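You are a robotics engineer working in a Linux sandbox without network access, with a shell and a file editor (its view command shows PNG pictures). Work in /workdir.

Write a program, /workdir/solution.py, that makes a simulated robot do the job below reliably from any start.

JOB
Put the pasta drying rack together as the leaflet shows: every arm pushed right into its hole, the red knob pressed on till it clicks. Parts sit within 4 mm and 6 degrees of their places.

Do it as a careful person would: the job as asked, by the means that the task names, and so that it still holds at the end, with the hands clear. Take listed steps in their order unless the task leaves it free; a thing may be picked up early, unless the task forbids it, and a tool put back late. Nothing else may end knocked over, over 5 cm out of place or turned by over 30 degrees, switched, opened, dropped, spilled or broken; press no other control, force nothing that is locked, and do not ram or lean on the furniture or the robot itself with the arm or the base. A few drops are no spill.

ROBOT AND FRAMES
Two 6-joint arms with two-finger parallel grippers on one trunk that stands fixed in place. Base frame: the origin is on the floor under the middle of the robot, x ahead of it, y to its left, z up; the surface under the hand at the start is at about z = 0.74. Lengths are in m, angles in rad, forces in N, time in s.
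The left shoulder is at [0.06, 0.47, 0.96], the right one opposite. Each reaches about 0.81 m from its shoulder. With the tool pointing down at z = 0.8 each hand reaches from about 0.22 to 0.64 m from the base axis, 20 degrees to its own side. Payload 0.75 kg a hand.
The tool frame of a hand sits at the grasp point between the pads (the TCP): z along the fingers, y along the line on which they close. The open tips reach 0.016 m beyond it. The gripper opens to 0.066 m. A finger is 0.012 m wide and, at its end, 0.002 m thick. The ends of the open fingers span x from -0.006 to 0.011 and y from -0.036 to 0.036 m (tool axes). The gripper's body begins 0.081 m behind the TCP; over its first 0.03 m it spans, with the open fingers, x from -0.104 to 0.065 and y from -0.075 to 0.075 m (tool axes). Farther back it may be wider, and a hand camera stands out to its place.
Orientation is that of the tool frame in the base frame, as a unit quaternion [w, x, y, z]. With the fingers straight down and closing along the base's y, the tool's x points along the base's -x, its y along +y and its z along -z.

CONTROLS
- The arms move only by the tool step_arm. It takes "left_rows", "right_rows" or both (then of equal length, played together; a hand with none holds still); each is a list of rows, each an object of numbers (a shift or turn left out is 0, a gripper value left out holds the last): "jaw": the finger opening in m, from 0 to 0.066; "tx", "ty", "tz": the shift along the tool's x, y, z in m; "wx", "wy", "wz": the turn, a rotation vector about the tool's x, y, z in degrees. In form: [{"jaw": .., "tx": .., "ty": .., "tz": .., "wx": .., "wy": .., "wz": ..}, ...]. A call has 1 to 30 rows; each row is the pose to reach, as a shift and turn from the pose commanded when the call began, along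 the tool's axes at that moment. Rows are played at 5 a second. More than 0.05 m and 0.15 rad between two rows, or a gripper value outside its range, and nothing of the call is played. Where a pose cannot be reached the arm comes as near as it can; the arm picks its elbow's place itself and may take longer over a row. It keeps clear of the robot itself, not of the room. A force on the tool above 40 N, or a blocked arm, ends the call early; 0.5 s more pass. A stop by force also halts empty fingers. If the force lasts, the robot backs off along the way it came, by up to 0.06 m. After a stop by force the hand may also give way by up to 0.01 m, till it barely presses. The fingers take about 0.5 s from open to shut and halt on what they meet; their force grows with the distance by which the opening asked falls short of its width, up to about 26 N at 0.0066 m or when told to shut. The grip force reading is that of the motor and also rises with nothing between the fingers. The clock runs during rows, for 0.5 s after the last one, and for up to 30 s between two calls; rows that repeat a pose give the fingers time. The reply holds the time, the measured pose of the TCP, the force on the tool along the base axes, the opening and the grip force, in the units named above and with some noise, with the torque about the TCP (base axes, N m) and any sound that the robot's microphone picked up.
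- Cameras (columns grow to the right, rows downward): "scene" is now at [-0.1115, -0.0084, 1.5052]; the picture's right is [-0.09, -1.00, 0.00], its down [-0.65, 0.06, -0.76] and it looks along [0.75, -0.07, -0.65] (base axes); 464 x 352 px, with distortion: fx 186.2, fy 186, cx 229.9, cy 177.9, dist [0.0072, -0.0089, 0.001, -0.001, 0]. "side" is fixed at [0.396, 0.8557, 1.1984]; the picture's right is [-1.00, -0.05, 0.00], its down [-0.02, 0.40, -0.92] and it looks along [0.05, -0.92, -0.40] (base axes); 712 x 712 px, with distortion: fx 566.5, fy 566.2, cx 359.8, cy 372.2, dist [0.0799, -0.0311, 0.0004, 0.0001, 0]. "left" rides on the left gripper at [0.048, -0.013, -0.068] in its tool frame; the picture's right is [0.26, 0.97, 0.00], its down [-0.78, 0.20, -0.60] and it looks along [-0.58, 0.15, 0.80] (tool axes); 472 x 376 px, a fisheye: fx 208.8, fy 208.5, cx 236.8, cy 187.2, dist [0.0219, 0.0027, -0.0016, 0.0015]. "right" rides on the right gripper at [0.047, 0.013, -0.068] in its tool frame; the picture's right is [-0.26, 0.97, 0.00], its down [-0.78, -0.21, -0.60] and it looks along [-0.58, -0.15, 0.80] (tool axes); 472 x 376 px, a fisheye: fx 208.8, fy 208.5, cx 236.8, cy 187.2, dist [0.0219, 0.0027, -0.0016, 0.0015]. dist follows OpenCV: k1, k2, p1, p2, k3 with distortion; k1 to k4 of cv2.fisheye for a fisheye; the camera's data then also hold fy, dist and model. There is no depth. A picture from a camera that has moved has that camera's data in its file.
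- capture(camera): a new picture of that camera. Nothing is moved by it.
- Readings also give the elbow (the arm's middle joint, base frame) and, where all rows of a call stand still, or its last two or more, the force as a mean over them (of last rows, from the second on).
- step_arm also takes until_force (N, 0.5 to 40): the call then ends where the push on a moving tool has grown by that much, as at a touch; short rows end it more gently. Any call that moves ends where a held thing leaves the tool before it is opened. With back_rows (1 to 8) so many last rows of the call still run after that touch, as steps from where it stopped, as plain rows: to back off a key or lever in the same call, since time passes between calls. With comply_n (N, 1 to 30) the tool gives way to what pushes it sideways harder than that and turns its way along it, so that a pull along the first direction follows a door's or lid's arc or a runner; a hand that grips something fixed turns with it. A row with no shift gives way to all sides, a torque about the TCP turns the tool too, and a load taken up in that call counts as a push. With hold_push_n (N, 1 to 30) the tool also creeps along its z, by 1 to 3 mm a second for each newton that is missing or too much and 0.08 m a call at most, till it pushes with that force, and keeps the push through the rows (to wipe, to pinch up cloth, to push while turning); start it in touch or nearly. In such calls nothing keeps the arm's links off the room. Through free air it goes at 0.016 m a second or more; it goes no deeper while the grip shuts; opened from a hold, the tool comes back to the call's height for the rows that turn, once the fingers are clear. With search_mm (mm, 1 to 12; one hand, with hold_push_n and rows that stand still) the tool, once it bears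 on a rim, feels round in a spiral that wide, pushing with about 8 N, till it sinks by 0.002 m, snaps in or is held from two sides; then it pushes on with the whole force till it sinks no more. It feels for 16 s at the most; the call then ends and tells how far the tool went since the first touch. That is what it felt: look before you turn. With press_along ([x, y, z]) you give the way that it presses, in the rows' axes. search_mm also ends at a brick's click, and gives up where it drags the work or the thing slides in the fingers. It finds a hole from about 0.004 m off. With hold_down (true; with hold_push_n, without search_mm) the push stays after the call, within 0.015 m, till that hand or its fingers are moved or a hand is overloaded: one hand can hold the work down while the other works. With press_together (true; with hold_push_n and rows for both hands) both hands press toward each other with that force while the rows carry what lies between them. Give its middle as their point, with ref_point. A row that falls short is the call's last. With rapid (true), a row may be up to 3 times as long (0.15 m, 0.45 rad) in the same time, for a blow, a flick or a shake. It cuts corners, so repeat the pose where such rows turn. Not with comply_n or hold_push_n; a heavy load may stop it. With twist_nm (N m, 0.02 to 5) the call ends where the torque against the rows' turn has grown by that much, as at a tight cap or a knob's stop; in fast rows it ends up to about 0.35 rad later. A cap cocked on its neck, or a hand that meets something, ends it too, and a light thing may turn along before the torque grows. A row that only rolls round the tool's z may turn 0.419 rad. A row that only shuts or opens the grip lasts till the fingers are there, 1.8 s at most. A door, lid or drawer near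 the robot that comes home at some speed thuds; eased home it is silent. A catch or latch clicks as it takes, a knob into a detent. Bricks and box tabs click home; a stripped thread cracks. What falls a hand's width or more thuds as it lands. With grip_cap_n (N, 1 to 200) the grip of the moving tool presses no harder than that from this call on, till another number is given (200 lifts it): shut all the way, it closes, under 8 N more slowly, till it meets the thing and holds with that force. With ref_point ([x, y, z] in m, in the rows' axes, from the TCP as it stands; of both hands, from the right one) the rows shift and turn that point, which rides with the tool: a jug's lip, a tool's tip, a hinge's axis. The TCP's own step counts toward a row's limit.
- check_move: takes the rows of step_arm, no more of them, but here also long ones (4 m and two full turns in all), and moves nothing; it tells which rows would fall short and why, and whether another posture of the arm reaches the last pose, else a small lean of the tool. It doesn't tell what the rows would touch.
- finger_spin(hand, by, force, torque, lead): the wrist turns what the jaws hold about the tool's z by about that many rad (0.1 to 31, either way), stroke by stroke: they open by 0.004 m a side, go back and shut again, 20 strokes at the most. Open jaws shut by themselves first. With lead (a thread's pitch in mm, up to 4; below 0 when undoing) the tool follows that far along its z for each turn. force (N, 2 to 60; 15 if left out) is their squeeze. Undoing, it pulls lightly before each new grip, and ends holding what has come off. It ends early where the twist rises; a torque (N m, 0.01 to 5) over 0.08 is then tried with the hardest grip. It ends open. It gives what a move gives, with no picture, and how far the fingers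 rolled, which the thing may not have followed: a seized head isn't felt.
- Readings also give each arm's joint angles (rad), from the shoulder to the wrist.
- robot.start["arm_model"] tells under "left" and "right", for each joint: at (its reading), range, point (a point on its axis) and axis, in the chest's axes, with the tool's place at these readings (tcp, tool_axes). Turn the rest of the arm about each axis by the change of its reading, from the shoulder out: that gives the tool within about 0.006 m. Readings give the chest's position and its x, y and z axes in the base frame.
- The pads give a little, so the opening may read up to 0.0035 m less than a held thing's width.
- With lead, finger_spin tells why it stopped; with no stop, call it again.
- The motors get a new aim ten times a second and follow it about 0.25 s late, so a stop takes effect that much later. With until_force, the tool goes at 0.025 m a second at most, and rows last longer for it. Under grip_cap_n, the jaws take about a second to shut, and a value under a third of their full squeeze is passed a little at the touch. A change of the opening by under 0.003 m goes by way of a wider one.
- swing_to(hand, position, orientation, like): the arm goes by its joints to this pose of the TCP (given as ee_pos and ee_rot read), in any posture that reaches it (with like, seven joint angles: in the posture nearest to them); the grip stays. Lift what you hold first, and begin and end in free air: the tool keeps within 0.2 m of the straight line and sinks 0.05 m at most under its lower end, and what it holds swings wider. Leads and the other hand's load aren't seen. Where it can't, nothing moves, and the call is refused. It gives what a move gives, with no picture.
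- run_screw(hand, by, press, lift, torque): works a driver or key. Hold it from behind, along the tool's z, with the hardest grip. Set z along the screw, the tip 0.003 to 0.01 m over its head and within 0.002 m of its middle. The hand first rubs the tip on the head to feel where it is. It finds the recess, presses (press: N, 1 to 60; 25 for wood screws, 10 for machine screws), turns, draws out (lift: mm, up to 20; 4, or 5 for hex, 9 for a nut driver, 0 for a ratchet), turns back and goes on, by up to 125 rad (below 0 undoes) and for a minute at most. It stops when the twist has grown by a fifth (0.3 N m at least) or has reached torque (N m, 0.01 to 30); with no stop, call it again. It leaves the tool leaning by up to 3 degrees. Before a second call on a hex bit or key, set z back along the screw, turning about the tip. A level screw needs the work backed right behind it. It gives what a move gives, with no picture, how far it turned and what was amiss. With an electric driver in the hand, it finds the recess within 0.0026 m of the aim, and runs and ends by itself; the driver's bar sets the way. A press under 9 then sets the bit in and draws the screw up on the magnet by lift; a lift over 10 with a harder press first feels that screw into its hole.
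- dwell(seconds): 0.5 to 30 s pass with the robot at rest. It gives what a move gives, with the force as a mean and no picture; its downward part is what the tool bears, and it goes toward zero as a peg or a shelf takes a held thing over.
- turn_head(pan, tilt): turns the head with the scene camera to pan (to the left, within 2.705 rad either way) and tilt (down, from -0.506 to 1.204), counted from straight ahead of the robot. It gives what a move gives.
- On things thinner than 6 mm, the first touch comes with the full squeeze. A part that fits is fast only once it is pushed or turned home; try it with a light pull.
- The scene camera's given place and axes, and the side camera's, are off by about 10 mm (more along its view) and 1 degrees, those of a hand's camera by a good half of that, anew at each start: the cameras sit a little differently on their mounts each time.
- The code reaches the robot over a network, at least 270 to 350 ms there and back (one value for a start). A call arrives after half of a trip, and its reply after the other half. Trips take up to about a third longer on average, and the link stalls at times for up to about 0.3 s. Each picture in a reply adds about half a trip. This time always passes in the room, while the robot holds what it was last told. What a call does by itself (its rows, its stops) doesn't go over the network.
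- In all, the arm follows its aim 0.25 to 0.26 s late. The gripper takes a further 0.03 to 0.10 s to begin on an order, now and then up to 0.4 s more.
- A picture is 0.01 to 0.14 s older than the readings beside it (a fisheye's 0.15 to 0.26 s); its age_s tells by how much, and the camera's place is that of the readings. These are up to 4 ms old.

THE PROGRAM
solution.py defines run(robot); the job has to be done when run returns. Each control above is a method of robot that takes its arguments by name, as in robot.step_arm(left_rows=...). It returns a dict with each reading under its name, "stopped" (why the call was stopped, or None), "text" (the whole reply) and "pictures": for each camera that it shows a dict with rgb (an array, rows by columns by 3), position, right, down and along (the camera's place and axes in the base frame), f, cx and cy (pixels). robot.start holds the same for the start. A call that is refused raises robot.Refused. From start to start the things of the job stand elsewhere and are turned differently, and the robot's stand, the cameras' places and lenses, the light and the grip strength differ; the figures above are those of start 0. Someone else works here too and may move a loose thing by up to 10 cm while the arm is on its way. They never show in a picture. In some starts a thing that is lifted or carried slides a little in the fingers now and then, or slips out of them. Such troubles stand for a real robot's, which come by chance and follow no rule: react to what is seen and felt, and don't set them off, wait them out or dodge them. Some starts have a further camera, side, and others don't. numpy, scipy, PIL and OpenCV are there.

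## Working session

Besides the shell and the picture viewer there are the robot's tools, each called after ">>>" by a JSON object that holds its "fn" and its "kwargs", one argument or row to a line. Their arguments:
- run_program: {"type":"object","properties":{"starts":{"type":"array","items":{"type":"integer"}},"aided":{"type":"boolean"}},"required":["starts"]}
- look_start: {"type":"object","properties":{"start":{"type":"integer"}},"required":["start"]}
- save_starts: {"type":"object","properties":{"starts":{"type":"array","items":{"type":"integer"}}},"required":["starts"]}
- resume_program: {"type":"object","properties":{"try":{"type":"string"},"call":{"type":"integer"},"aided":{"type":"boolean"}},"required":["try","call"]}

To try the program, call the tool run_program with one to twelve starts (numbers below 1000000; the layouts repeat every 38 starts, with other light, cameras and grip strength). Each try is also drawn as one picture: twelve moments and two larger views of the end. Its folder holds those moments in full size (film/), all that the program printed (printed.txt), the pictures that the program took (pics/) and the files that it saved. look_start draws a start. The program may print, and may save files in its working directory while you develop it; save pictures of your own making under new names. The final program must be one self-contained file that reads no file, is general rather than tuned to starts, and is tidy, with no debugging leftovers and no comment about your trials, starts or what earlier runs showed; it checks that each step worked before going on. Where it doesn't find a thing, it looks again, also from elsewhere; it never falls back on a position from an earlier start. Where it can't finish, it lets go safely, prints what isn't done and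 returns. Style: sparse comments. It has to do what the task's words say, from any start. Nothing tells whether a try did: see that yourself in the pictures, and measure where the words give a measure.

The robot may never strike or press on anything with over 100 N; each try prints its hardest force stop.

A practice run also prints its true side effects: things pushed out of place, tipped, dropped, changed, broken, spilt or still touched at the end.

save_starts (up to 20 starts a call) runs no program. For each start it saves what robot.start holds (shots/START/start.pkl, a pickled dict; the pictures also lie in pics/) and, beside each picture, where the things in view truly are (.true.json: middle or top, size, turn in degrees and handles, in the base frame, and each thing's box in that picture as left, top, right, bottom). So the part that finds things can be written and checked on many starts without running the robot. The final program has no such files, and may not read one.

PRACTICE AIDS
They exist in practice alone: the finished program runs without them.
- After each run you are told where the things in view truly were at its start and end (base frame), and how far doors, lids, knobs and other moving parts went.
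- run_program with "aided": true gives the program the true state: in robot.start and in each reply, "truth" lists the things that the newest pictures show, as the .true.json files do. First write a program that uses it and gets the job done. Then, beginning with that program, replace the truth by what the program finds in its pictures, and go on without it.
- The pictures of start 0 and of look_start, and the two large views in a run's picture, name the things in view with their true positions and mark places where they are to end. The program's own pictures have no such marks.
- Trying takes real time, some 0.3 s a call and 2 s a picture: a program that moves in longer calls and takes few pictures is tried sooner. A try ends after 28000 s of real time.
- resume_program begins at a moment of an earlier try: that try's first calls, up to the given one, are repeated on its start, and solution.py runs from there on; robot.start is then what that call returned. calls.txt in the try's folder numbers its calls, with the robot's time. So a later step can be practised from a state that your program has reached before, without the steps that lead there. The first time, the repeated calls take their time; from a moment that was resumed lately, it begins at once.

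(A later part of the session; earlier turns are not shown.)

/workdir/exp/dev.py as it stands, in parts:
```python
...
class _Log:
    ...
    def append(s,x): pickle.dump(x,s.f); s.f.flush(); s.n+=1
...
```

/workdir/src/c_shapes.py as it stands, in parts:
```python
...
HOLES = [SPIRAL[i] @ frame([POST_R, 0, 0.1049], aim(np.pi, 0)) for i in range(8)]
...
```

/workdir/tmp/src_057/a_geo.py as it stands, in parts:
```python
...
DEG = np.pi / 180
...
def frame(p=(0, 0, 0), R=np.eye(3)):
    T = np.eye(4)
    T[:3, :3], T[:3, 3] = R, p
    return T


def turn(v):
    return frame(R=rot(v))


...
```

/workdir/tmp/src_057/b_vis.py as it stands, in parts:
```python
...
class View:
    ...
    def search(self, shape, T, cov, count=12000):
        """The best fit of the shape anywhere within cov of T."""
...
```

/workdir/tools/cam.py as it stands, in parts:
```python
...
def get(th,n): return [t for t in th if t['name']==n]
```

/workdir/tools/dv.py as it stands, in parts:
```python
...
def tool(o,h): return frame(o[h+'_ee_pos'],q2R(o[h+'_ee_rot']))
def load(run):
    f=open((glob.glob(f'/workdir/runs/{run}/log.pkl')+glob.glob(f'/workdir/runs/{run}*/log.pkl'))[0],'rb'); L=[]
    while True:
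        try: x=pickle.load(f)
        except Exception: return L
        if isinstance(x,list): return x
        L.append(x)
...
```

```bash
cd /workdir && grep -n "HOLES\b.*=\|^POST_\|^TENON\|^PAD\|^HOLE_\|^PEG\|^POST =\|^POST=" src/*.py | cut -c1-220; cat tmp/t11.py | head -30; sed -n 1,140p src/e_rig.py
```

```text
src/c_shapes.py:8:POST_R, POST_LENGTH, TENON_HALF, TENON_LENGTH = 0.02, 0.245, 0.011, 0.02
src/c_shapes.py:9:HOLE_DEPTH = 0.029
src/c_shapes.py:11:PEG_R, PEG_LENGTH, PEG_END = 0.0049, 0.0118, -0.027
src/c_shapes.py:16:PAD = np.array([0.0037, 0, 0.002])
src/c_shapes.py:19:HOLES = [SPIRAL[i] @ frame([POST_R, 0, 0.1049], aim(np.pi, 0)) for i in range(8)]
src/c_tones.py:30:POST_STENCIL = bar_stencil(POST_R, TENON_LENGTH, POST_LENGTH)
src/f_joint.py:20:POST = Part("post", post_shape, post_shape, post_shape, partial(post_shape, tenon=False),
exec(open('/workdir/tools/dv.py').read())
run=sys.argv[1]; L=load(run); side=sys.argv[4]; C=Chain(side)
for i in range(int(sys.argv[2]),int(sys.argv[3])):
    n,k,o=L[i]
    if n=='capture':
        print(i,'capture',k['camera'],[(t['centre'],t['yaw'],t['tilt']) for t in o.get('truth',[]) if t['name']=='drying arm' and t['centre'][2]>.775]); continue
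    if 'left_ee_pos' not in o: continue
    q=np.delete(o[side+'_joint angles'],2); T=tool(o,side)
    print(i,n,k.get('hand','') or [a for a in k if 'rows' in a],round(o['t'],1),np.round(o[side+'_ee_pos'],3),T[:3,2].round(2),q.round(2),o[side+'_wrist_force'],o[side+'_width'],o[side+'_grasp_force'],k.get('grip_cap_n',''),'STOP' if o['stopped'] else '')
# ---------------------------------------------------------------- driving the robot

OPEN = 0.066


class Trouble(Exception):
    """A step didn't work."""


class Unseen(Trouble):
    """A thing wasn't where it was looked for."""


class Stuck(Trouble):
    """The held part has to be put down and taken anew."""


def friction_band(chain, q):
    """How far each joint rests from its command after a move up, and after a move down."""
    elbow, wrist, T = chain.links(q)
    way = unit(wrist - chain.shoulder - np.outer(wrist[:, 2] - chain.shoulder[2], Z))
    e, w, t = (((p - chain.shoulder) * way).sum(1) for p in (elbow, wrist, T[:, :3, 3]))
    a, b = (e + w + t)[:, None] / 3, ((w + t) / 2 - e)[:, None]
    up = np.array([-2.9, -0.4, -4, -2.6, -3, -2.3]) + a * [0, 14, 0, 0, 0, 0] + b * [0, 0, 19, 0, 0, 0]
    down = np.array([2.7, 0.5, 3.3, 0.7, 4, 1]) + a * [0, 85, 0, 0, 0, 0] + b * [0, 0, 39, 0, 0, 0]
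    return up / 1000, down / 1000


def straight(A, B, step=0.01):
    x = gap(A, B)
    n = int(max(norm(x[:3]) / step, norm(x[3:]) / (5 * step))) + 1
    return [A @ twist(x * (k + 1) / n) for k in range(n)]


class Arm(Chain):
    """Poses and postures have the readings' error taken out; only command and orders are in the robot's terms."""

    def __init__(self, rig, side):
        super().__init__(side)
        self.rig, self.side = rig, side
        self.error, self.bias = np.zeros(6), np.zeros(6)
        self.command = self.pose
        self.mount = self.camera_fix = None
        self.part = self.held = self.origin = None

    def reading(self, name):
        return self.rig.state[f"{self.side}_{name}"]

    @property
    def q(self):
        return np.delete(self.reading("joint angles"), 2) + self.error

    @property
    def correction(self):
        return self.forward(self.q) @ inv(self.forward(self.q - self.error))

    @property
    def pose(self):
        R = Rotation.from_quat(np.roll(self.reading("ee_rot"), -1)).as_matrix()
        return self.correction @ frame(self.reading("ee_pos"), R)

    @property
    def width(self):
        return self.reading("width")

    @property
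    def load(self):
        return placed(self.held, self.part.balls) if self.part else NOTHING

    def balls(self):
        return self.body(self.q, self.width, self.load)[0]

    def play(self, poses, jaw=None, **options):
        rows = []
        for T in poses:
            rows += straight(rows[-1] if rows else self.command, T, 0.028)
        for k in range(0, len(rows), 30):
            shifts = [gap(self.command, T) * np.repeat([1, 1 / DEG], 3) for T in rows[k:k + 30]]
            shifts = [dict(zip(("tx", "ty", "tz", "wx", "wy", "wz"), x.tolist())) for x in shifts]
            shifts = shifts if jaw is None else [dict(x, jaw=jaw) for x in shifts]
            reply = self.rig.call("step_arm", **{self.side + "_rows": shifts}, **options)
            self.command = rows[k:k + 30][-1]
            if reply["stopped"]:
                self.resync()
                raise Trouble(f"the {self.side} arm was stopped: {reply['stopped']}")

    def lead(self, path, before):
        """The commands that bring the joints to the postures of path in spite of friction and sag."""
        way = np.clip(np.diff(path, axis=0, prepend=before[None]) / 0.001, -1, 1)
        up, down = friction_band(self, path)
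        return path - (up + down) / 2 - way * (up - down) / 2 - self.bias - self.error

    def exact_q(self):
        path = self.trace([self.pose], self.q)
        return self.q if path is None else path[0]

    def learn(self, q):
        miss = self.exact_q() - q
        if np.abs(miss).max() < 0.1:
            self.bias = np.clip(self.bias + 0.6 * np.clip(miss, -0.02, 0.02), -0.04, 0.04)

    def swing(self, q):
        order = self.lead(q[None], self.q)[0]
        T = self.forward(order)
        reply = self.rig.call("swing_to", hand=self.side, position=T[:3, 3].tolist(),
                              orientation=np.roll(Rotation.from_matrix(T[:3, :3]).as_quat(), 1).tolist(),
                              like=np.insert(order, 2, 0).tolist())
        self.command = T
        return reply

    def resync(self):
        try:
            self.swing(self.q)
        except Trouble:
            self.command = inv(self.correction) @ self.pose

    def slide(self, *poses, step=0.01, free=True, **options):
        """Straight from where the hand is through the poses; free: nothing is touched at the end."""
        line_up = [self.pose]
        for T in poses:
            line_up += straight(line_up[-1], T, step)
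        path = self.trace(line_up[1:], self.q)
        if path is None:
            raise Trouble(f"the {self.side} arm can't reach")
        self.play(self.forward(self.lead(path, self.exact_q())), **options)
        if free:
            self.learn(path[-1])

    def settle(self, T, tolerance=0.001, tries=4):
        for _ in range(tries):
            x = gap(self.pose, T)
            if norm(x[:3]) < tolerance and norm(x[3:]) < 15 * tolerance:
                break
            self.slide(T)

    def touch(self, T):
        """Goes toward T as far as the fingertips can."""
        with suppress(Trouble):
            self.slide(T, step=0.004, free=False, until_force=12)
```

```bash
cd /workdir && cat tools/dv.py | head -30; sed -n 14,22p src/c_shapes.py; cat > tmp/t60.py <<'E'
exec(open('/workdir/tools/dv.py').read())
import glob,re,os
rows=[]
for d in sorted(glob.glob('/workdir/runs/0[45]*_start*')):
    run=os.path.basename(d)
    if not os.path.exists(d+'/dev.txt') or not os.path.exists(d+'/log.pkl'): continue
    m=re.search(r'^\s*(\d+)\s+gripped (\w+) post ([\d.]+)',open(d+'/dev.txt').read(),re.M)
    if not m: continue
    c,side=int(m[1]),m[2]
    try: L=load(run)
    except Exception as e: continue
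    post=None
    for i in range(c,0,-1):
        for t in L[i][2].get('truth',[]) if isinstance(L[i][2],dict) else []:
            if t['name']=='rack post': post=t
        if post: break
    if not post or post['tilt']>5: continue
    o=L[c][2]; T=tool(o,side)
    P=frame(np.array(post['centre'])-Z*0.1225)@turn(Z*post['yaw']*DEG)
    best=[]
    for H in HOLES[5:]:
        W=P@H
        ang=np.degrees(np.arccos(min(1,abs(W[:3,2]@T[:3,1]))))
        best.append((round(ang),round((W[2,3]-T[2,3])*1000)))
    w2=L[c+1][2].get(side+'_width')
    rows.append((float(m[3]),run,side,w2,round(np.degrees(np.arccos(-T[2,2]))),best,o[side+'_grasp_force']))
for r in sorted(rows): print(r)
E
python3 tmp/t60.py 2>&1 | tee tmp/t60.txt | head -24; wc -l tmp/t60.txt
```

```text
import sys,glob,pickle,json,time
sys.path.insert(0,'/workdir/tools')
for f in sorted(glob.glob('/workdir/src/[a-y]_*.py')): exec(compile(open(f).read(),f,'exec'))
np.set_printoptions(precision=4, suppress=True, linewidth=170)
import cam
def q2R(q): return Rotation.from_quat([q[1],q[2],q[3],q[0]]).as_matrix()
def tool(o,h): return frame(o[h+'_ee_pos'],q2R(o[h+'_ee_rot']))
def load(run):
    f=open((glob.glob(f'/workdir/runs/{run}/log.pkl')+glob.glob(f'/workdir/runs/{run}*/log.pkl'))[0],'rb'); L=[]
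    while True:
        try: x=pickle.load(f)
        except Exception: return L
        if isinstance(x,list): return x
        L.append(x)
def shots(L,c):
    last=None
    for i,l in enumerate(L):
        n,o=l[0],l[2]
        if 'left_ee_pos' in o: last=o
        if n=='capture' and c in o['pictures']: yield i,o['pictures'][c],last,o.get('truth')
def draw(v,items,sc=2,gamma=1):
    im=cv2.resize((255*(v.rgb[...,::-1]/255)**gamma*(0.7+0.3*v.free[...,None])).astype(np.uint8),None,fx=sc,fy=sc,interpolation=cv2.INTER_CUBIC)
    for (shape,T),c in zip(items,[(255,0,0),(0,255,0),(255,255,0),(255,0,255),(0,0,255)]*9):
        for u in v.project(apply(T,shape(v.eye(T))[:,:3])): cv2.circle(im,tuple(int(a) for a in np.clip((u+0.5)*sc,-1e4,1e4)),1,c,-1)
    return im
def crop(im,c,half,sc):
    c=np.clip((np.array(c)+.5)*sc,0,[im.shape[1],im.shape[0]]).astype(int); return cv2.copyMakeBorder(im,half,half,half,half,0)[c[1]:c[1]+2*half,c[0]:c[0]+2*half]
def sheet(ims,cols,out='/workdir/tmp/a.png',labels=None):
    h=max(i.shape[0] for i in ims); w=max(i.shape[1] for i in ims); S=np.zeros(((len(ims)+cols-1)//cols*h,cols*w,3),np.uint8)
    for k,im in enumerate(ims):
KNOB_RESTS += [aim(0, np.pi / 2)]
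RESTS = [frame([-0.126 + 0.048 * k, 0, 0.018], aim(np.pi / 2, 0)) for k in range(4)]
PAD = np.array([0.0037, 0, 0.002])
QUARTERS = [turn(Z * k * np.pi / 2) for k in range(4)]
SPIRAL = {i: frame(Z * 0.01662 * i, rot(Z * 135 * DEG * i)) for i in range(-3, 8)}
HOLES = [SPIRAL[i] @ frame([POST_R, 0, 0.1049], aim(np.pi, 0)) for i in range(8)]
DROOP = frame(X * 0.0004) @ turn(-Y * 0.03)
BORE = arc(0.006, 0.003, 0, np.pi, 16, 1)

(0.0374, '042_start55', 'left', 0.0374, 36, [(3, -13), (43, 4), (88, 20)], 32.8)
(0.038, '042_start54', 'left', 0.038, 44, [(4, -13), (47, 4), (88, 20)], 32.2)
(0.0381, '040_start41', 'left', 0.0381, 39, [(1, -21), (44, -5), (89, 12)], 30.5)
(0.0381, '042_start57', 'left', 0.0378, 37, [(6, -19), (49, -3), (86, 14)], 32.3)
(0.0384, '040_start40', 'left', 0.0384, 76, [(42, -16), (86, 1), (49, 17)], 32.8)
(0.0385, '040_start38', 'left', 0.0385, 55, [(14, -14), (59, 3), (76, 19)], 30.3)
(0.0385, '040_start46', 'left', 0.0385, 52, [(44, -10), (2, 7), (46, 23)], 32.4)
(0.0385, '059_start298', 'left', 0.0272, 33, [(0, -11), (45, 6), (90, 22)], 26.5)
(0.0386, '042_start52', 'left', 0.0386, 57, [(46, -19), (89, -2), (44, 14)], 33.1)
(0.0387, '042_start51', 'left', 0.0387, 48, [(48, -19), (87, -2), (42, 15)], 24.9)
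(0.0387, '052_start189', 'left', 0.0387, 84, [(29, -16), (16, 1), (61, 18)], 32.9)
(0.0388, '042_start53', 'left', 0.0388, 35, [(29, -15), (73, 2), (62, 19)], 27.8)
(0.0388, '046_start84', 'left', 0.0388, 54, [(43, -14), (2, 3), (47, 20)], 33.3)
(0.0389, '040_start42', 'left', 0.0389, 44, [(45, -12), (0, 4), (45, 21)], 26.9)
(0.0389, '040_start43', 'left', 0.0389, 56, [(76, -19), (59, -2), (14, 14)], 32.6)
(0.0389, '042_start60', 'left', 0.0389, 44, [(60, -13), (15, 4), (30, 21)], 32.3)
(0.0389, '042_start61', 'right', 0.0389, 64, [(29, -12), (16, 4), (61, 21)], 21.0)
(0.0389, '046_start78', 'left', 0.0389, 77, [(41, -20), (85, -4), (50, 13)], 28.8)
(0.0389, '047_start113', 'left', 0.0389, 73, [(29, -12), (16, 4), (61, 21)], 32.7)
(0.0389, '048_start117', 'left', 0.0389, 33, [(3, -13), (46, 4), (89, 20)], 32.9)
(0.0389, '052_start181', 'left', 0.0389, 38, [(4, -21), (45, -4), (90, 12)], 32.9)
(0.0389, '054_start227', 'left', 0.0389, 73, [(29, -12), (16, 5), (61, 22)], 32.6)
(0.0389, '059_start289', 'right', 0.0389, 73, [(65, -12), (20, 4), (25, 21)], 33.3)
(0.039, '040_start44', 'left', 0.039, 55, [(60, -16), (75, 1), (30, 18)], 33.1)
148 tmp/t60.txt
```

```bash
cd /workdir && cp solution.py tmp/sol_dev_059.py && python3 - <<'E'
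exec(open('/workdir/tools/dv.py').read())
L=load('059_start298')
for i in (67,68):
    n,k,o=L[i]; print(i,n,{a:(b if 'rows' not in a else [{x:round(y,4) for x,y in r.items()} for r in b]) for a,b in k.items()}); print(o['text'][:900])
E
```

```text
67 step_arm {'left_rows': [{'tx': 0.0, 'ty': -0.0, 'tz': 0.0, 'wx': -0.0, 'wy': 0.0, 'wz': 0.0, 'jaw': 0}, {'tx': 0.0, 'ty': -0.0, 'tz': 0.0, 'wx': -0.0, 'wy': 0.0, 'wz': 0.0, 'jaw': 0}], 'grip_cap_n': 200}
t: 103.1
left_ee_pos: [0.4452, 0.199, 0.9395]
left_ee_rot: [0.217, 0.623, 0.728, -0.186]
left_wrist_force: [-1.3, 1.2, 3.2]
left_mean force: [-1.45, 0.73, 2.81]
left_moment: [0.14, -0.02, -0.05]
left_width: 0.0385
left_grasp_force: 26.5
left_joint angles: [0.417, 0.25, 0.0, 1.766, 0.63, 0.892, -1.346]
left_elbow: [0.1809, 0.417, 1.2361]
right_ee_pos: [0.3295, -0.4415, 1.1303]
right_ee_rot: [0.3, 0.001, 0.954, 0.0]
right_wrist_force: [0.1, -0.2, 0.5]
right_mean force: [0.73, 0.27, 0.26]
right_moment: [-0.05, -0.01, -0.02]
right_width: 0.0659
right_grasp_force: 0.0
right_joint angles: [0.182, -0.658, 0.0, 2.026, -0.113, 1.175, 0.197]
right_elbow: [-0.0741, -0.4951, 1.2341]
left joints allow a turn about the tool's z of: [1.571, -4.363]
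chest position: [0.0002, -0.0001, 0.9599]
chest axes: [[1.0, 0.0, 0.0], [0.0, 1.0, 0.0], [0.0, 0.0, 1.0]]
head pan, tilt: [-0.002, 0.85]
68 step_arm {'left_rows': [{'tx': -0.0117, 'ty': 0.003, 'tz': -0.0156, 'wx': -1.0736, 'wy': -1.0068, 'wz': 0.8147}, {'tx': -0.0147, 'ty': 0.0029, 'tz': -0.0203, 'wx': -1.0897, 'wy': -1.0018, 'wz': 0.8008}, {'tx': -0.0177, 'ty': 0.0029, 'tz': -0.025, 'wx': -1.1058, 'wy': -0.9971, 'wz': 0.7866}, {'tx': -0.0207, 'ty': 0.0028, 'tz': -0.0297, 'wx': -1.1217, 'wy': -0.9927, 'wz': 0.7721}, {'tx': -0.0237, 'ty': 0.0028, 'tz': -0.0344, 'wx': -1.1376, 'wy': -0.9884, 'wz': 0.7573}, {'tx': -0.0267, 'ty': 0.0027, 'tz': -0.039, 'wx': -1.1534, 'wy': -0.9844, 'wz': 0.7422}, {'tx': -0.0298, 'ty': 0.0027, 'tz': -0.0437, 'wx': -1.1691, 'wy': -0.9806, 'wz': 0.7269}, {'tx': -0.0328, 'ty': 0.0026, 'tz': -0.0484, 'wx': -1.1847, 'wy': -0.977, 'wz': 0.7112}, {'tx': -0.0358, 'ty': 0.0026, 'tz': -0.0531, 'wx': -1.2002, 'wy': -0.9737, 'wz': 0.6953}]}
t: 106.2
left_ee_pos: [0.4457, 0.1995, 0.9899]
left_ee_rot: [0.218, 0.62, 0.731, -0.186]
left_wrist_force: [2.2, -1.4, -5.6]
left_moment: [-0.1, 0.02, 0.03]
left_width: 0.0272
left_grasp_force: 27.1
left_joint angles: [0.415, 0.19, 0.0, 1.674, 0.572, 1.016, -1.236]
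left_elbow: [0.1651, 0.424, 1.2431]
right_ee_pos: [0.3293, -0.4414, 1.1303]
right_ee_rot: [0.3, 0.001, 0.954, 0.0]
right_wrist_force: [0.1, -1.3, -0.4]
right_moment: [-0.02, 0.01, -0.02]
right_width: 0.0659
right_grasp_force: 0.1
right_joint angles: [0.182, -0.658, 0.0, 2.026, -0.113, 1.175, 0.197]
right_elbow: [-0.0741, -0.4951, 1.2341]
left joints allow a turn about the tool's z of: [1.745, -4.189]
chest position: [0.0002, -0.0001, 0.9599]
chest axes: [[1.0, 0.0, 0.0], [0.0, 1.0, 0.0], [0.0, 0.0, 1.0]]
head pan, tilt: [-0.002, 0.85]
```

```bash
cd /workdir && cat > solution.py <<'E'
import numpy as np
def run(robot):
    def show(tag):
        r=robot.capture(camera="left")
        print(tag, r["t"], r["left_ee_pos"], r["left_width"], r["left_grasp_force"], [(t["centre"],t["tilt"]) for t in r.get("truth",[]) if t["name"]=="rack post"])
    show("start")
    r=robot.step_arm(left_rows=[dict(tx=-0.0117,ty=0.003,tz=-0.0156,wx=-1.07,wy=-1.0,wz=0.81)]); print(r["stopped"]); show(0)
    for k in range(8):
        r=robot.step_arm(left_rows=[dict(tx=-0.003,tz=-0.0047)]); print(r["stopped"]); show(k+1)
    robot.dwell(seconds=3); show("end")
E
```

```text
(no output)
```

>>> {"fn": "resume_program", "kwargs": {
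  "try": "059_start298",
  "call": 67,
  "aided": true
}}

```text
start 298: the program crashed; ended at 104 s after 1 calls; force stops 0; side effects: rack post is still touched; picture: runs/060_start298/film.png
truly, at the start (base frame, m): rack foot middle [0.411, -0.027, 0.753], turned 94.0 degrees; rack post middle [0.446, 0.202, 0.862], turned 54.0 degrees; drying arm middle [0.299, 0.33, 0.77], turned -90.0 degrees; drying arm middle [0.301, -0.27, 0.77], turned -90.0 degrees; drying arm middle [0.347, 0.33, 0.77], turned -90.0 degrees; drying arm middle [0.349, -0.27, 0.77], turned -90.0 degrees; drying arm middle [0.395, 0.33, 0.77], turned -90.0 degrees; drying arm middle [0.397, -0.27, 0.77], turned -90.0 degrees; drying arm middle [0.443, 0.33, 0.77], turned -90.0 degrees; drying arm middle [0.445, -0.27, 0.77], turned -90.0 degrees; top knob middle [0.554, -0.338, 0.773], turned 177.0 degrees; drying board middle [0.425, 0.33, 0.756], turned -90.0 degrees; drying board middle [0.425, -0.27, 0.754], turned -90.0 degrees
truly, at the end (base frame, m): rack foot middle [0.45, -0.003, 0.753], turned 95.0 degrees; rack post middle [0.447, 0.202, 0.863], turned 54.0 degrees; drying arm middle [0.299, 0.33, 0.77], turned -90.0 degrees; drying arm middle [0.301, -0.27, 0.77], turned -90.0 degrees; drying arm middle [0.347, 0.33, 0.77], turned -90.0 degrees; drying arm middle [0.349, -0.27, 0.77], turned -90.0 degrees; drying arm middle [0.395, 0.33, 0.77], turned -90.0 degrees; drying arm middle [0.397, -0.27, 0.77], turned -90.0 degrees; drying arm middle [0.443, 0.33, 0.77], turned -90.0 degrees; drying arm middle [0.445, -0.27, 0.77], turned -90.0 degrees; top knob middle [0.554, -0.338, 0.773], turned 177.0 degrees; drying board middle [0.425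, 0.33, 0.756], turned -90.0 degrees; pasta rack leaflet middle [0.796, 0.028, 0.873], turned -87.0 degrees; drying board middle [0.425, -0.27, 0.754], turned -90.0 degrees
Traceback (most recent call last):
  File "solution.py", line 6, in run
    show("start")
    ~~~~^^^^^^^^^
  File "solution.py", line 5, in show
    print(tag, r["t"], r["left_ee_pos"], r["left_width"], r["left_grasp_force"], [(t["centre"],t["tilt"]) for t in r.get("truth",[]) if t["name"]=="rack post"])
               ~^^^^^
KeyError: 't'
```

```bash
cd /workdir && cat > solution.py <<'E'
def run(robot):
    def show(tag, o):
        r=robot.capture(camera="left")
        print(tag, o["t"], o["left_ee_pos"], o["left_width"], o["left_grasp_force"], o["stopped"], [(t["centre"],t["tilt"]) for t in r.get("truth",[]) if t["name"]=="rack post"])
    show("start", robot.start)
    show(0, robot.step_arm(left_rows=[dict(tx=-0.0117,ty=0.003,tz=-0.0156,wx=-1.07,wy=-1.0,wz=0.81)]))
    for k in range(8):
        show(k+1, robot.step_arm(left_rows=[dict(tx=-0.003,tz=-0.0047)]))
    show("end", robot.dwell(seconds=3))
E
```

```text
(no output)
```

>>> {"fn": "resume_program", "kwargs": {
  "try": "059_start298",
  "call": 67,
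  "aided": true
}}

```text
start 298: the program ran to its end; ended at 122 s after 21 calls; force stops 0; side effects: rack post is still touched; picture: runs/061_start298/film.png
truly, at the start (base frame, m): rack foot middle [0.411, -0.027, 0.753], turned 94.0 degrees; rack post middle [0.446, 0.202, 0.862], turned 54.0 degrees; drying arm middle [0.299, 0.33, 0.77], turned -90.0 degrees; drying arm middle [0.301, -0.27, 0.77], turned -90.0 degrees; drying arm middle [0.347, 0.33, 0.77], turned -90.0 degrees; drying arm middle [0.349, -0.27, 0.77], turned -90.0 degrees; drying arm middle [0.395, 0.33, 0.77], turned -90.0 degrees; drying arm middle [0.397, -0.27, 0.77], turned -90.0 degrees; drying arm middle [0.443, 0.33, 0.77], turned -90.0 degrees; drying arm middle [0.445, -0.27, 0.77], turned -90.0 degrees; top knob middle [0.554, -0.338, 0.773], turned 177.0 degrees; drying board middle [0.425, 0.33, 0.756], turned -90.0 degrees; drying board middle [0.425, -0.27, 0.754], turned -90.0 degrees
truly, at the end (base frame, m): rack foot middle [0.45, -0.003, 0.753], turned 95.0 degrees; rack post middle [0.446, 0.202, 0.912], turned 54.0 degrees; drying arm middle [0.299, 0.33, 0.77], turned -90.0 degrees; drying arm middle [0.301, -0.27, 0.77], turned -90.0 degrees; drying arm middle [0.347, 0.33, 0.77], turned -90.0 degrees; drying arm middle [0.349, -0.27, 0.77], turned -90.0 degrees; drying arm middle [0.395, 0.33, 0.77], turned -90.0 degrees; drying arm middle [0.397, -0.27, 0.77], turned -90.0 degrees; drying arm middle [0.443, 0.33, 0.77], turned -90.0 degrees; drying arm middle [0.445, -0.27, 0.77], turned -90.0 degrees; top knob middle [0.554, -0.338, 0.773], turned 177.0 degrees; drying board middle [0.425, 0.33, 0.756], turned -90.0 degrees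; pasta rack leaflet middle [0.796, 0.028, 0.873], turned -87.0 degrees; drying board middle [0.425, -0.27, 0.754], turned -90.0 degrees
start 103.1 [0.4453, 0.1991, 0.9395] 0.0385 26.4 None [([0.447, 0.202, 0.863], 0)]
0 104.6 [0.4442, 0.1987, 0.9408] 0.0385 26.5 None [([0.446, 0.202, 0.865], 1)]
1 106.1 [0.4444, 0.1991, 0.9471] 0.0385 26.1 None [([0.446, 0.202, 0.87], 1)]
2 107.7 [0.4452, 0.1987, 0.953] 0.0385 26.5 None [([0.447, 0.202, 0.876], 1)]
3 109.2 [0.4448, 0.1988, 0.9582] 0.0385 26.9 None [([0.446, 0.202, 0.882], 1)]
4 110.8 [0.4446, 0.1989, 0.9638] 0.0385 26.6 None [([0.446, 0.202, 0.887], 1)]
5 112.3 [0.4443, 0.1991, 0.9695] 0.0385 26.7 None [([0.445, 0.202, 0.893], 1)]
6 113.8 [0.4443, 0.1991, 0.9752] 0.0385 27.0 None [([0.446, 0.202, 0.899], 1)]
7 115.4 [0.4442, 0.1994, 0.9806] 0.0385 26.1 None [([0.445, 0.202, 0.904], 1)]
8 116.9 [0.4445, 0.1992, 0.9866] 0.0385 27.0 None [([0.445, 0.202, 0.91], 1)]
end 121.2 [0.4448, 0.1991, 0.9885] 0.0385 27.2 None [([0.446, 0.202, 0.912], 1)]
```

```bash
cd /workdir && cp tmp/sol_dev_059.py solution.py && python3 tmp/t11.py 059_start298 96 134 left 2>&1 | grep -v "capture" | cut -c1-200 | tail -22; python3 tools/nv.py 059_start298 105,119,122,126,129,131 2>&1 | tail -3; head -20 tools/nv.py
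```

```text
101 step_arm ['left_rows'] 153.0 [0.298 0.282 1.008] [ 0.16 -0.09 -0.98] [ 0.69 -0.28  2.05 -0.03  1.19  0.04] [-2.0, 2.0, 0.2] 0.0659 0.0 200 
103 swing_to left 155.2 [0.332 0.441 1.13 ] [ 0.57  0.02 -0.82] [ 0.21 -0.65  2.02 -0.15  1.17  0.25] [0.1, 0.6, -5.5] 0.0659 0.0  
104 swing_to left 157.3 [0.307 0.396 0.894] [-0.03 -0.54 -0.84] [-0.13 -0.09  2.4   0.66  1.05  1.04] [1.6, 0.3, 4.5] 0.0659 0.0  
106 step_arm ['left_rows'] 160.1 [0.306 0.396 0.893] [-0.03 -0.54 -0.84] [-0.13 -0.08  2.4   0.66  1.05  1.04] [0.6, -0.4, 4.6] 0.0659 0.1 200 
107 step_arm ['right_rows'] 161.4 [0.306 0.396 0.893] [-0.03 -0.54 -0.84] [-0.13 -0.08  2.4   0.66  1.05  1.04] [0.6, -0.5, 4.6] 0.0659 0.0 200 
108 swing_to left 163.4 [0.332 0.44  1.126] [ 0.57  0.01 -0.82] [ 0.2  -0.65  2.04 -0.14  1.16  0.25] [1.6, 1.0, -6.5] 0.0659 0.0  
109 turn_head [] 165.0 [0.332 0.441 1.127] [ 0.57  0.01 -0.82] [ 0.2  -0.65  2.03 -0.14  1.17  0.25] [1.7, 0.7, -5.1] 0.0659 0.0  
111 turn_head [] 168.1 [0.332 0.441 1.128] [ 0.57  0.02 -0.82] [ 0.2  -0.65  2.03 -0.14  1.17  0.25] [2.1, -0.5, -3.3] 0.0659 0.1  
113 turn_head [] 170.8 [0.332 0.44  1.129] [ 0.58  0.02 -0.82] [ 0.2  -0.65  2.03 -0.14  1.17  0.25] [2.0, 0.4, -4.2] 0.0659 0.0  
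115 swing_to left 173.2 [0.3   0.281 1.01 ] [ 0.17 -0.1  -0.98] [ 0.69 -0.28  2.05 -0.03  1.18  0.04] [0.0, 0.0, 2.3] 0.0659 0.0  
117 swing_to left 175.3 [0.332 0.442 1.129] [ 0.57  0.02 -0.82] [ 0.2  -0.65  2.02 -0.14  1.17  0.24] [0.7, -1.9, -3.9] 0.0659 0.1  
118 swing_to left 177.5 [0.303 0.396 0.893] [-0.03 -0.55 -0.83] [-0.14 -0.09  2.41  0.67  1.05  1.02] [0.8, 0.2, 5.5] 0.0659 0.1  
120 swing_to left 180.8 [0.332 0.378 0.936] [-0.11 -0.25 -0.96] [ 0.14 -0.1   2.14  0.29  1.19  0.66] [1.7, -0.7, -6.7] 0.0659 0.1  
121 swing_to left 182.6 [0.324 0.27  0.785] [ 0.03  0.48 -0.88] [ 0.85  0.52  1.93 -0.39  1.1  -0.44] [-7.4, 7.0, 10.2] 0.0655 0.0  
123 swing_to left 185.8 [0.352 0.318 0.85 ] [-0.21  0.16 -0.96] [ 0.5   0.3   1.94 -0.04  1.17 -0.09] [8.0, -3.4, -5.2] 0.0659 0.0  
124 swing_to left 187.8 [0.323 0.399 0.838] [-0.05 -0.69 -0.72] [-0.24  0.23  2.37  0.87  1.04  0.66] [7.3, 0.8, -5.1] 0.0659 0.1  
125 swing_to left 189.1 [0.32  0.398 0.78 ] [-0.05 -0.7  -0.72] [-0.24  0.44  2.37  0.98  0.92  0.46] [-1.3, 1.0, 3.8] 0.0659 0.0  
127 swing_to left 192.0 [0.322 0.398 0.837] [-0.05 -0.69 -0.72] [-0.24  0.23  2.37  0.87  1.04  0.65] [6.1, 1.2, -8.2] 0.0659 0.0  
128 swing_to left 193.6 [0.315 0.351 0.783] [-0.02 -0.4  -0.92] [0.15 0.25 2.44 0.84 0.57 0.97] [1.3, -0.2, 3.6] 0.0659 0.1  
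130 step_arm ['left_rows'] 196.2 [0.318 0.34  0.766] [-0.01 -0.41 -0.91] [0.18 0.32 2.44 0.97 0.52 0.85] [-5.7, 5.5, 18.3] 0.0659 0.1  
132 step_arm ['left_rows'] 198.6 [0.322 0.336 0.766] [ 0.   -0.42 -0.91] [0.18 0.33 2.43 1.   0.52 0.85] [0.6, -1.6, -0.9] 0.0659 0.0  STOP
133 swing_to left 199.6 [0.322 0.336 0.766] [ 0.   -0.42 -0.91] [0.18 0.33 2.43 1.   0.52 0.85] [-3.9, 0.9, 3.3] 0.0659 0.0  
# usage: nv.py RUN call[,call...] [half] [scale] : overlays of notes (fit: green/cyan, prior guess: red)
exec(open('/workdir/tools/dv.py').read())
run=sys.argv[1]; L=load(run); N=notes(run); ims=[]; lab=[]
half=int(sys.argv[3]) if len(sys.argv)>3 else 0; sc=float(sys.argv[4]) if len(sys.argv)>4 else 2
for c in map(int,sys.argv[2].split(',')):
    while not L[c][2]['pictures']: c+=1
    pic=list(L[c][2]['pictures'].values())[0]
    im=cv2.resize(pic['rgb'][...,::-1].copy(),None,fx=sc,fy=sc,interpolation=cv2.INTER_CUBIC); ns=[n for n in N if n['call']==c]; cen=[]
    for n,col in zip(ns,[(255,0,0),(0,200,0),(0,0,255),(255,0,255),(255,255,0)]*9):
        for u in n['uv']: cv2.circle(im,tuple(int(a) for a in np.clip((u+0.5)*sc,-1e4,1e4)),1,col,-1)
        cen.append(np.median(n['uv'],0))
    if half: im=crop(im,np.mean(cen,0) if cen else (236,188),half,sc)
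    ims.append(im); lab.append('%d %s '%(c,list(L[c][2]['pictures'])[0])+' '.join('%s %.2f'%(n['tag'],n['share']) for n in ns))
sheet(ims,int(sys.argv[5]) if len(sys.argv)>5 else 2,labels=lab)
```

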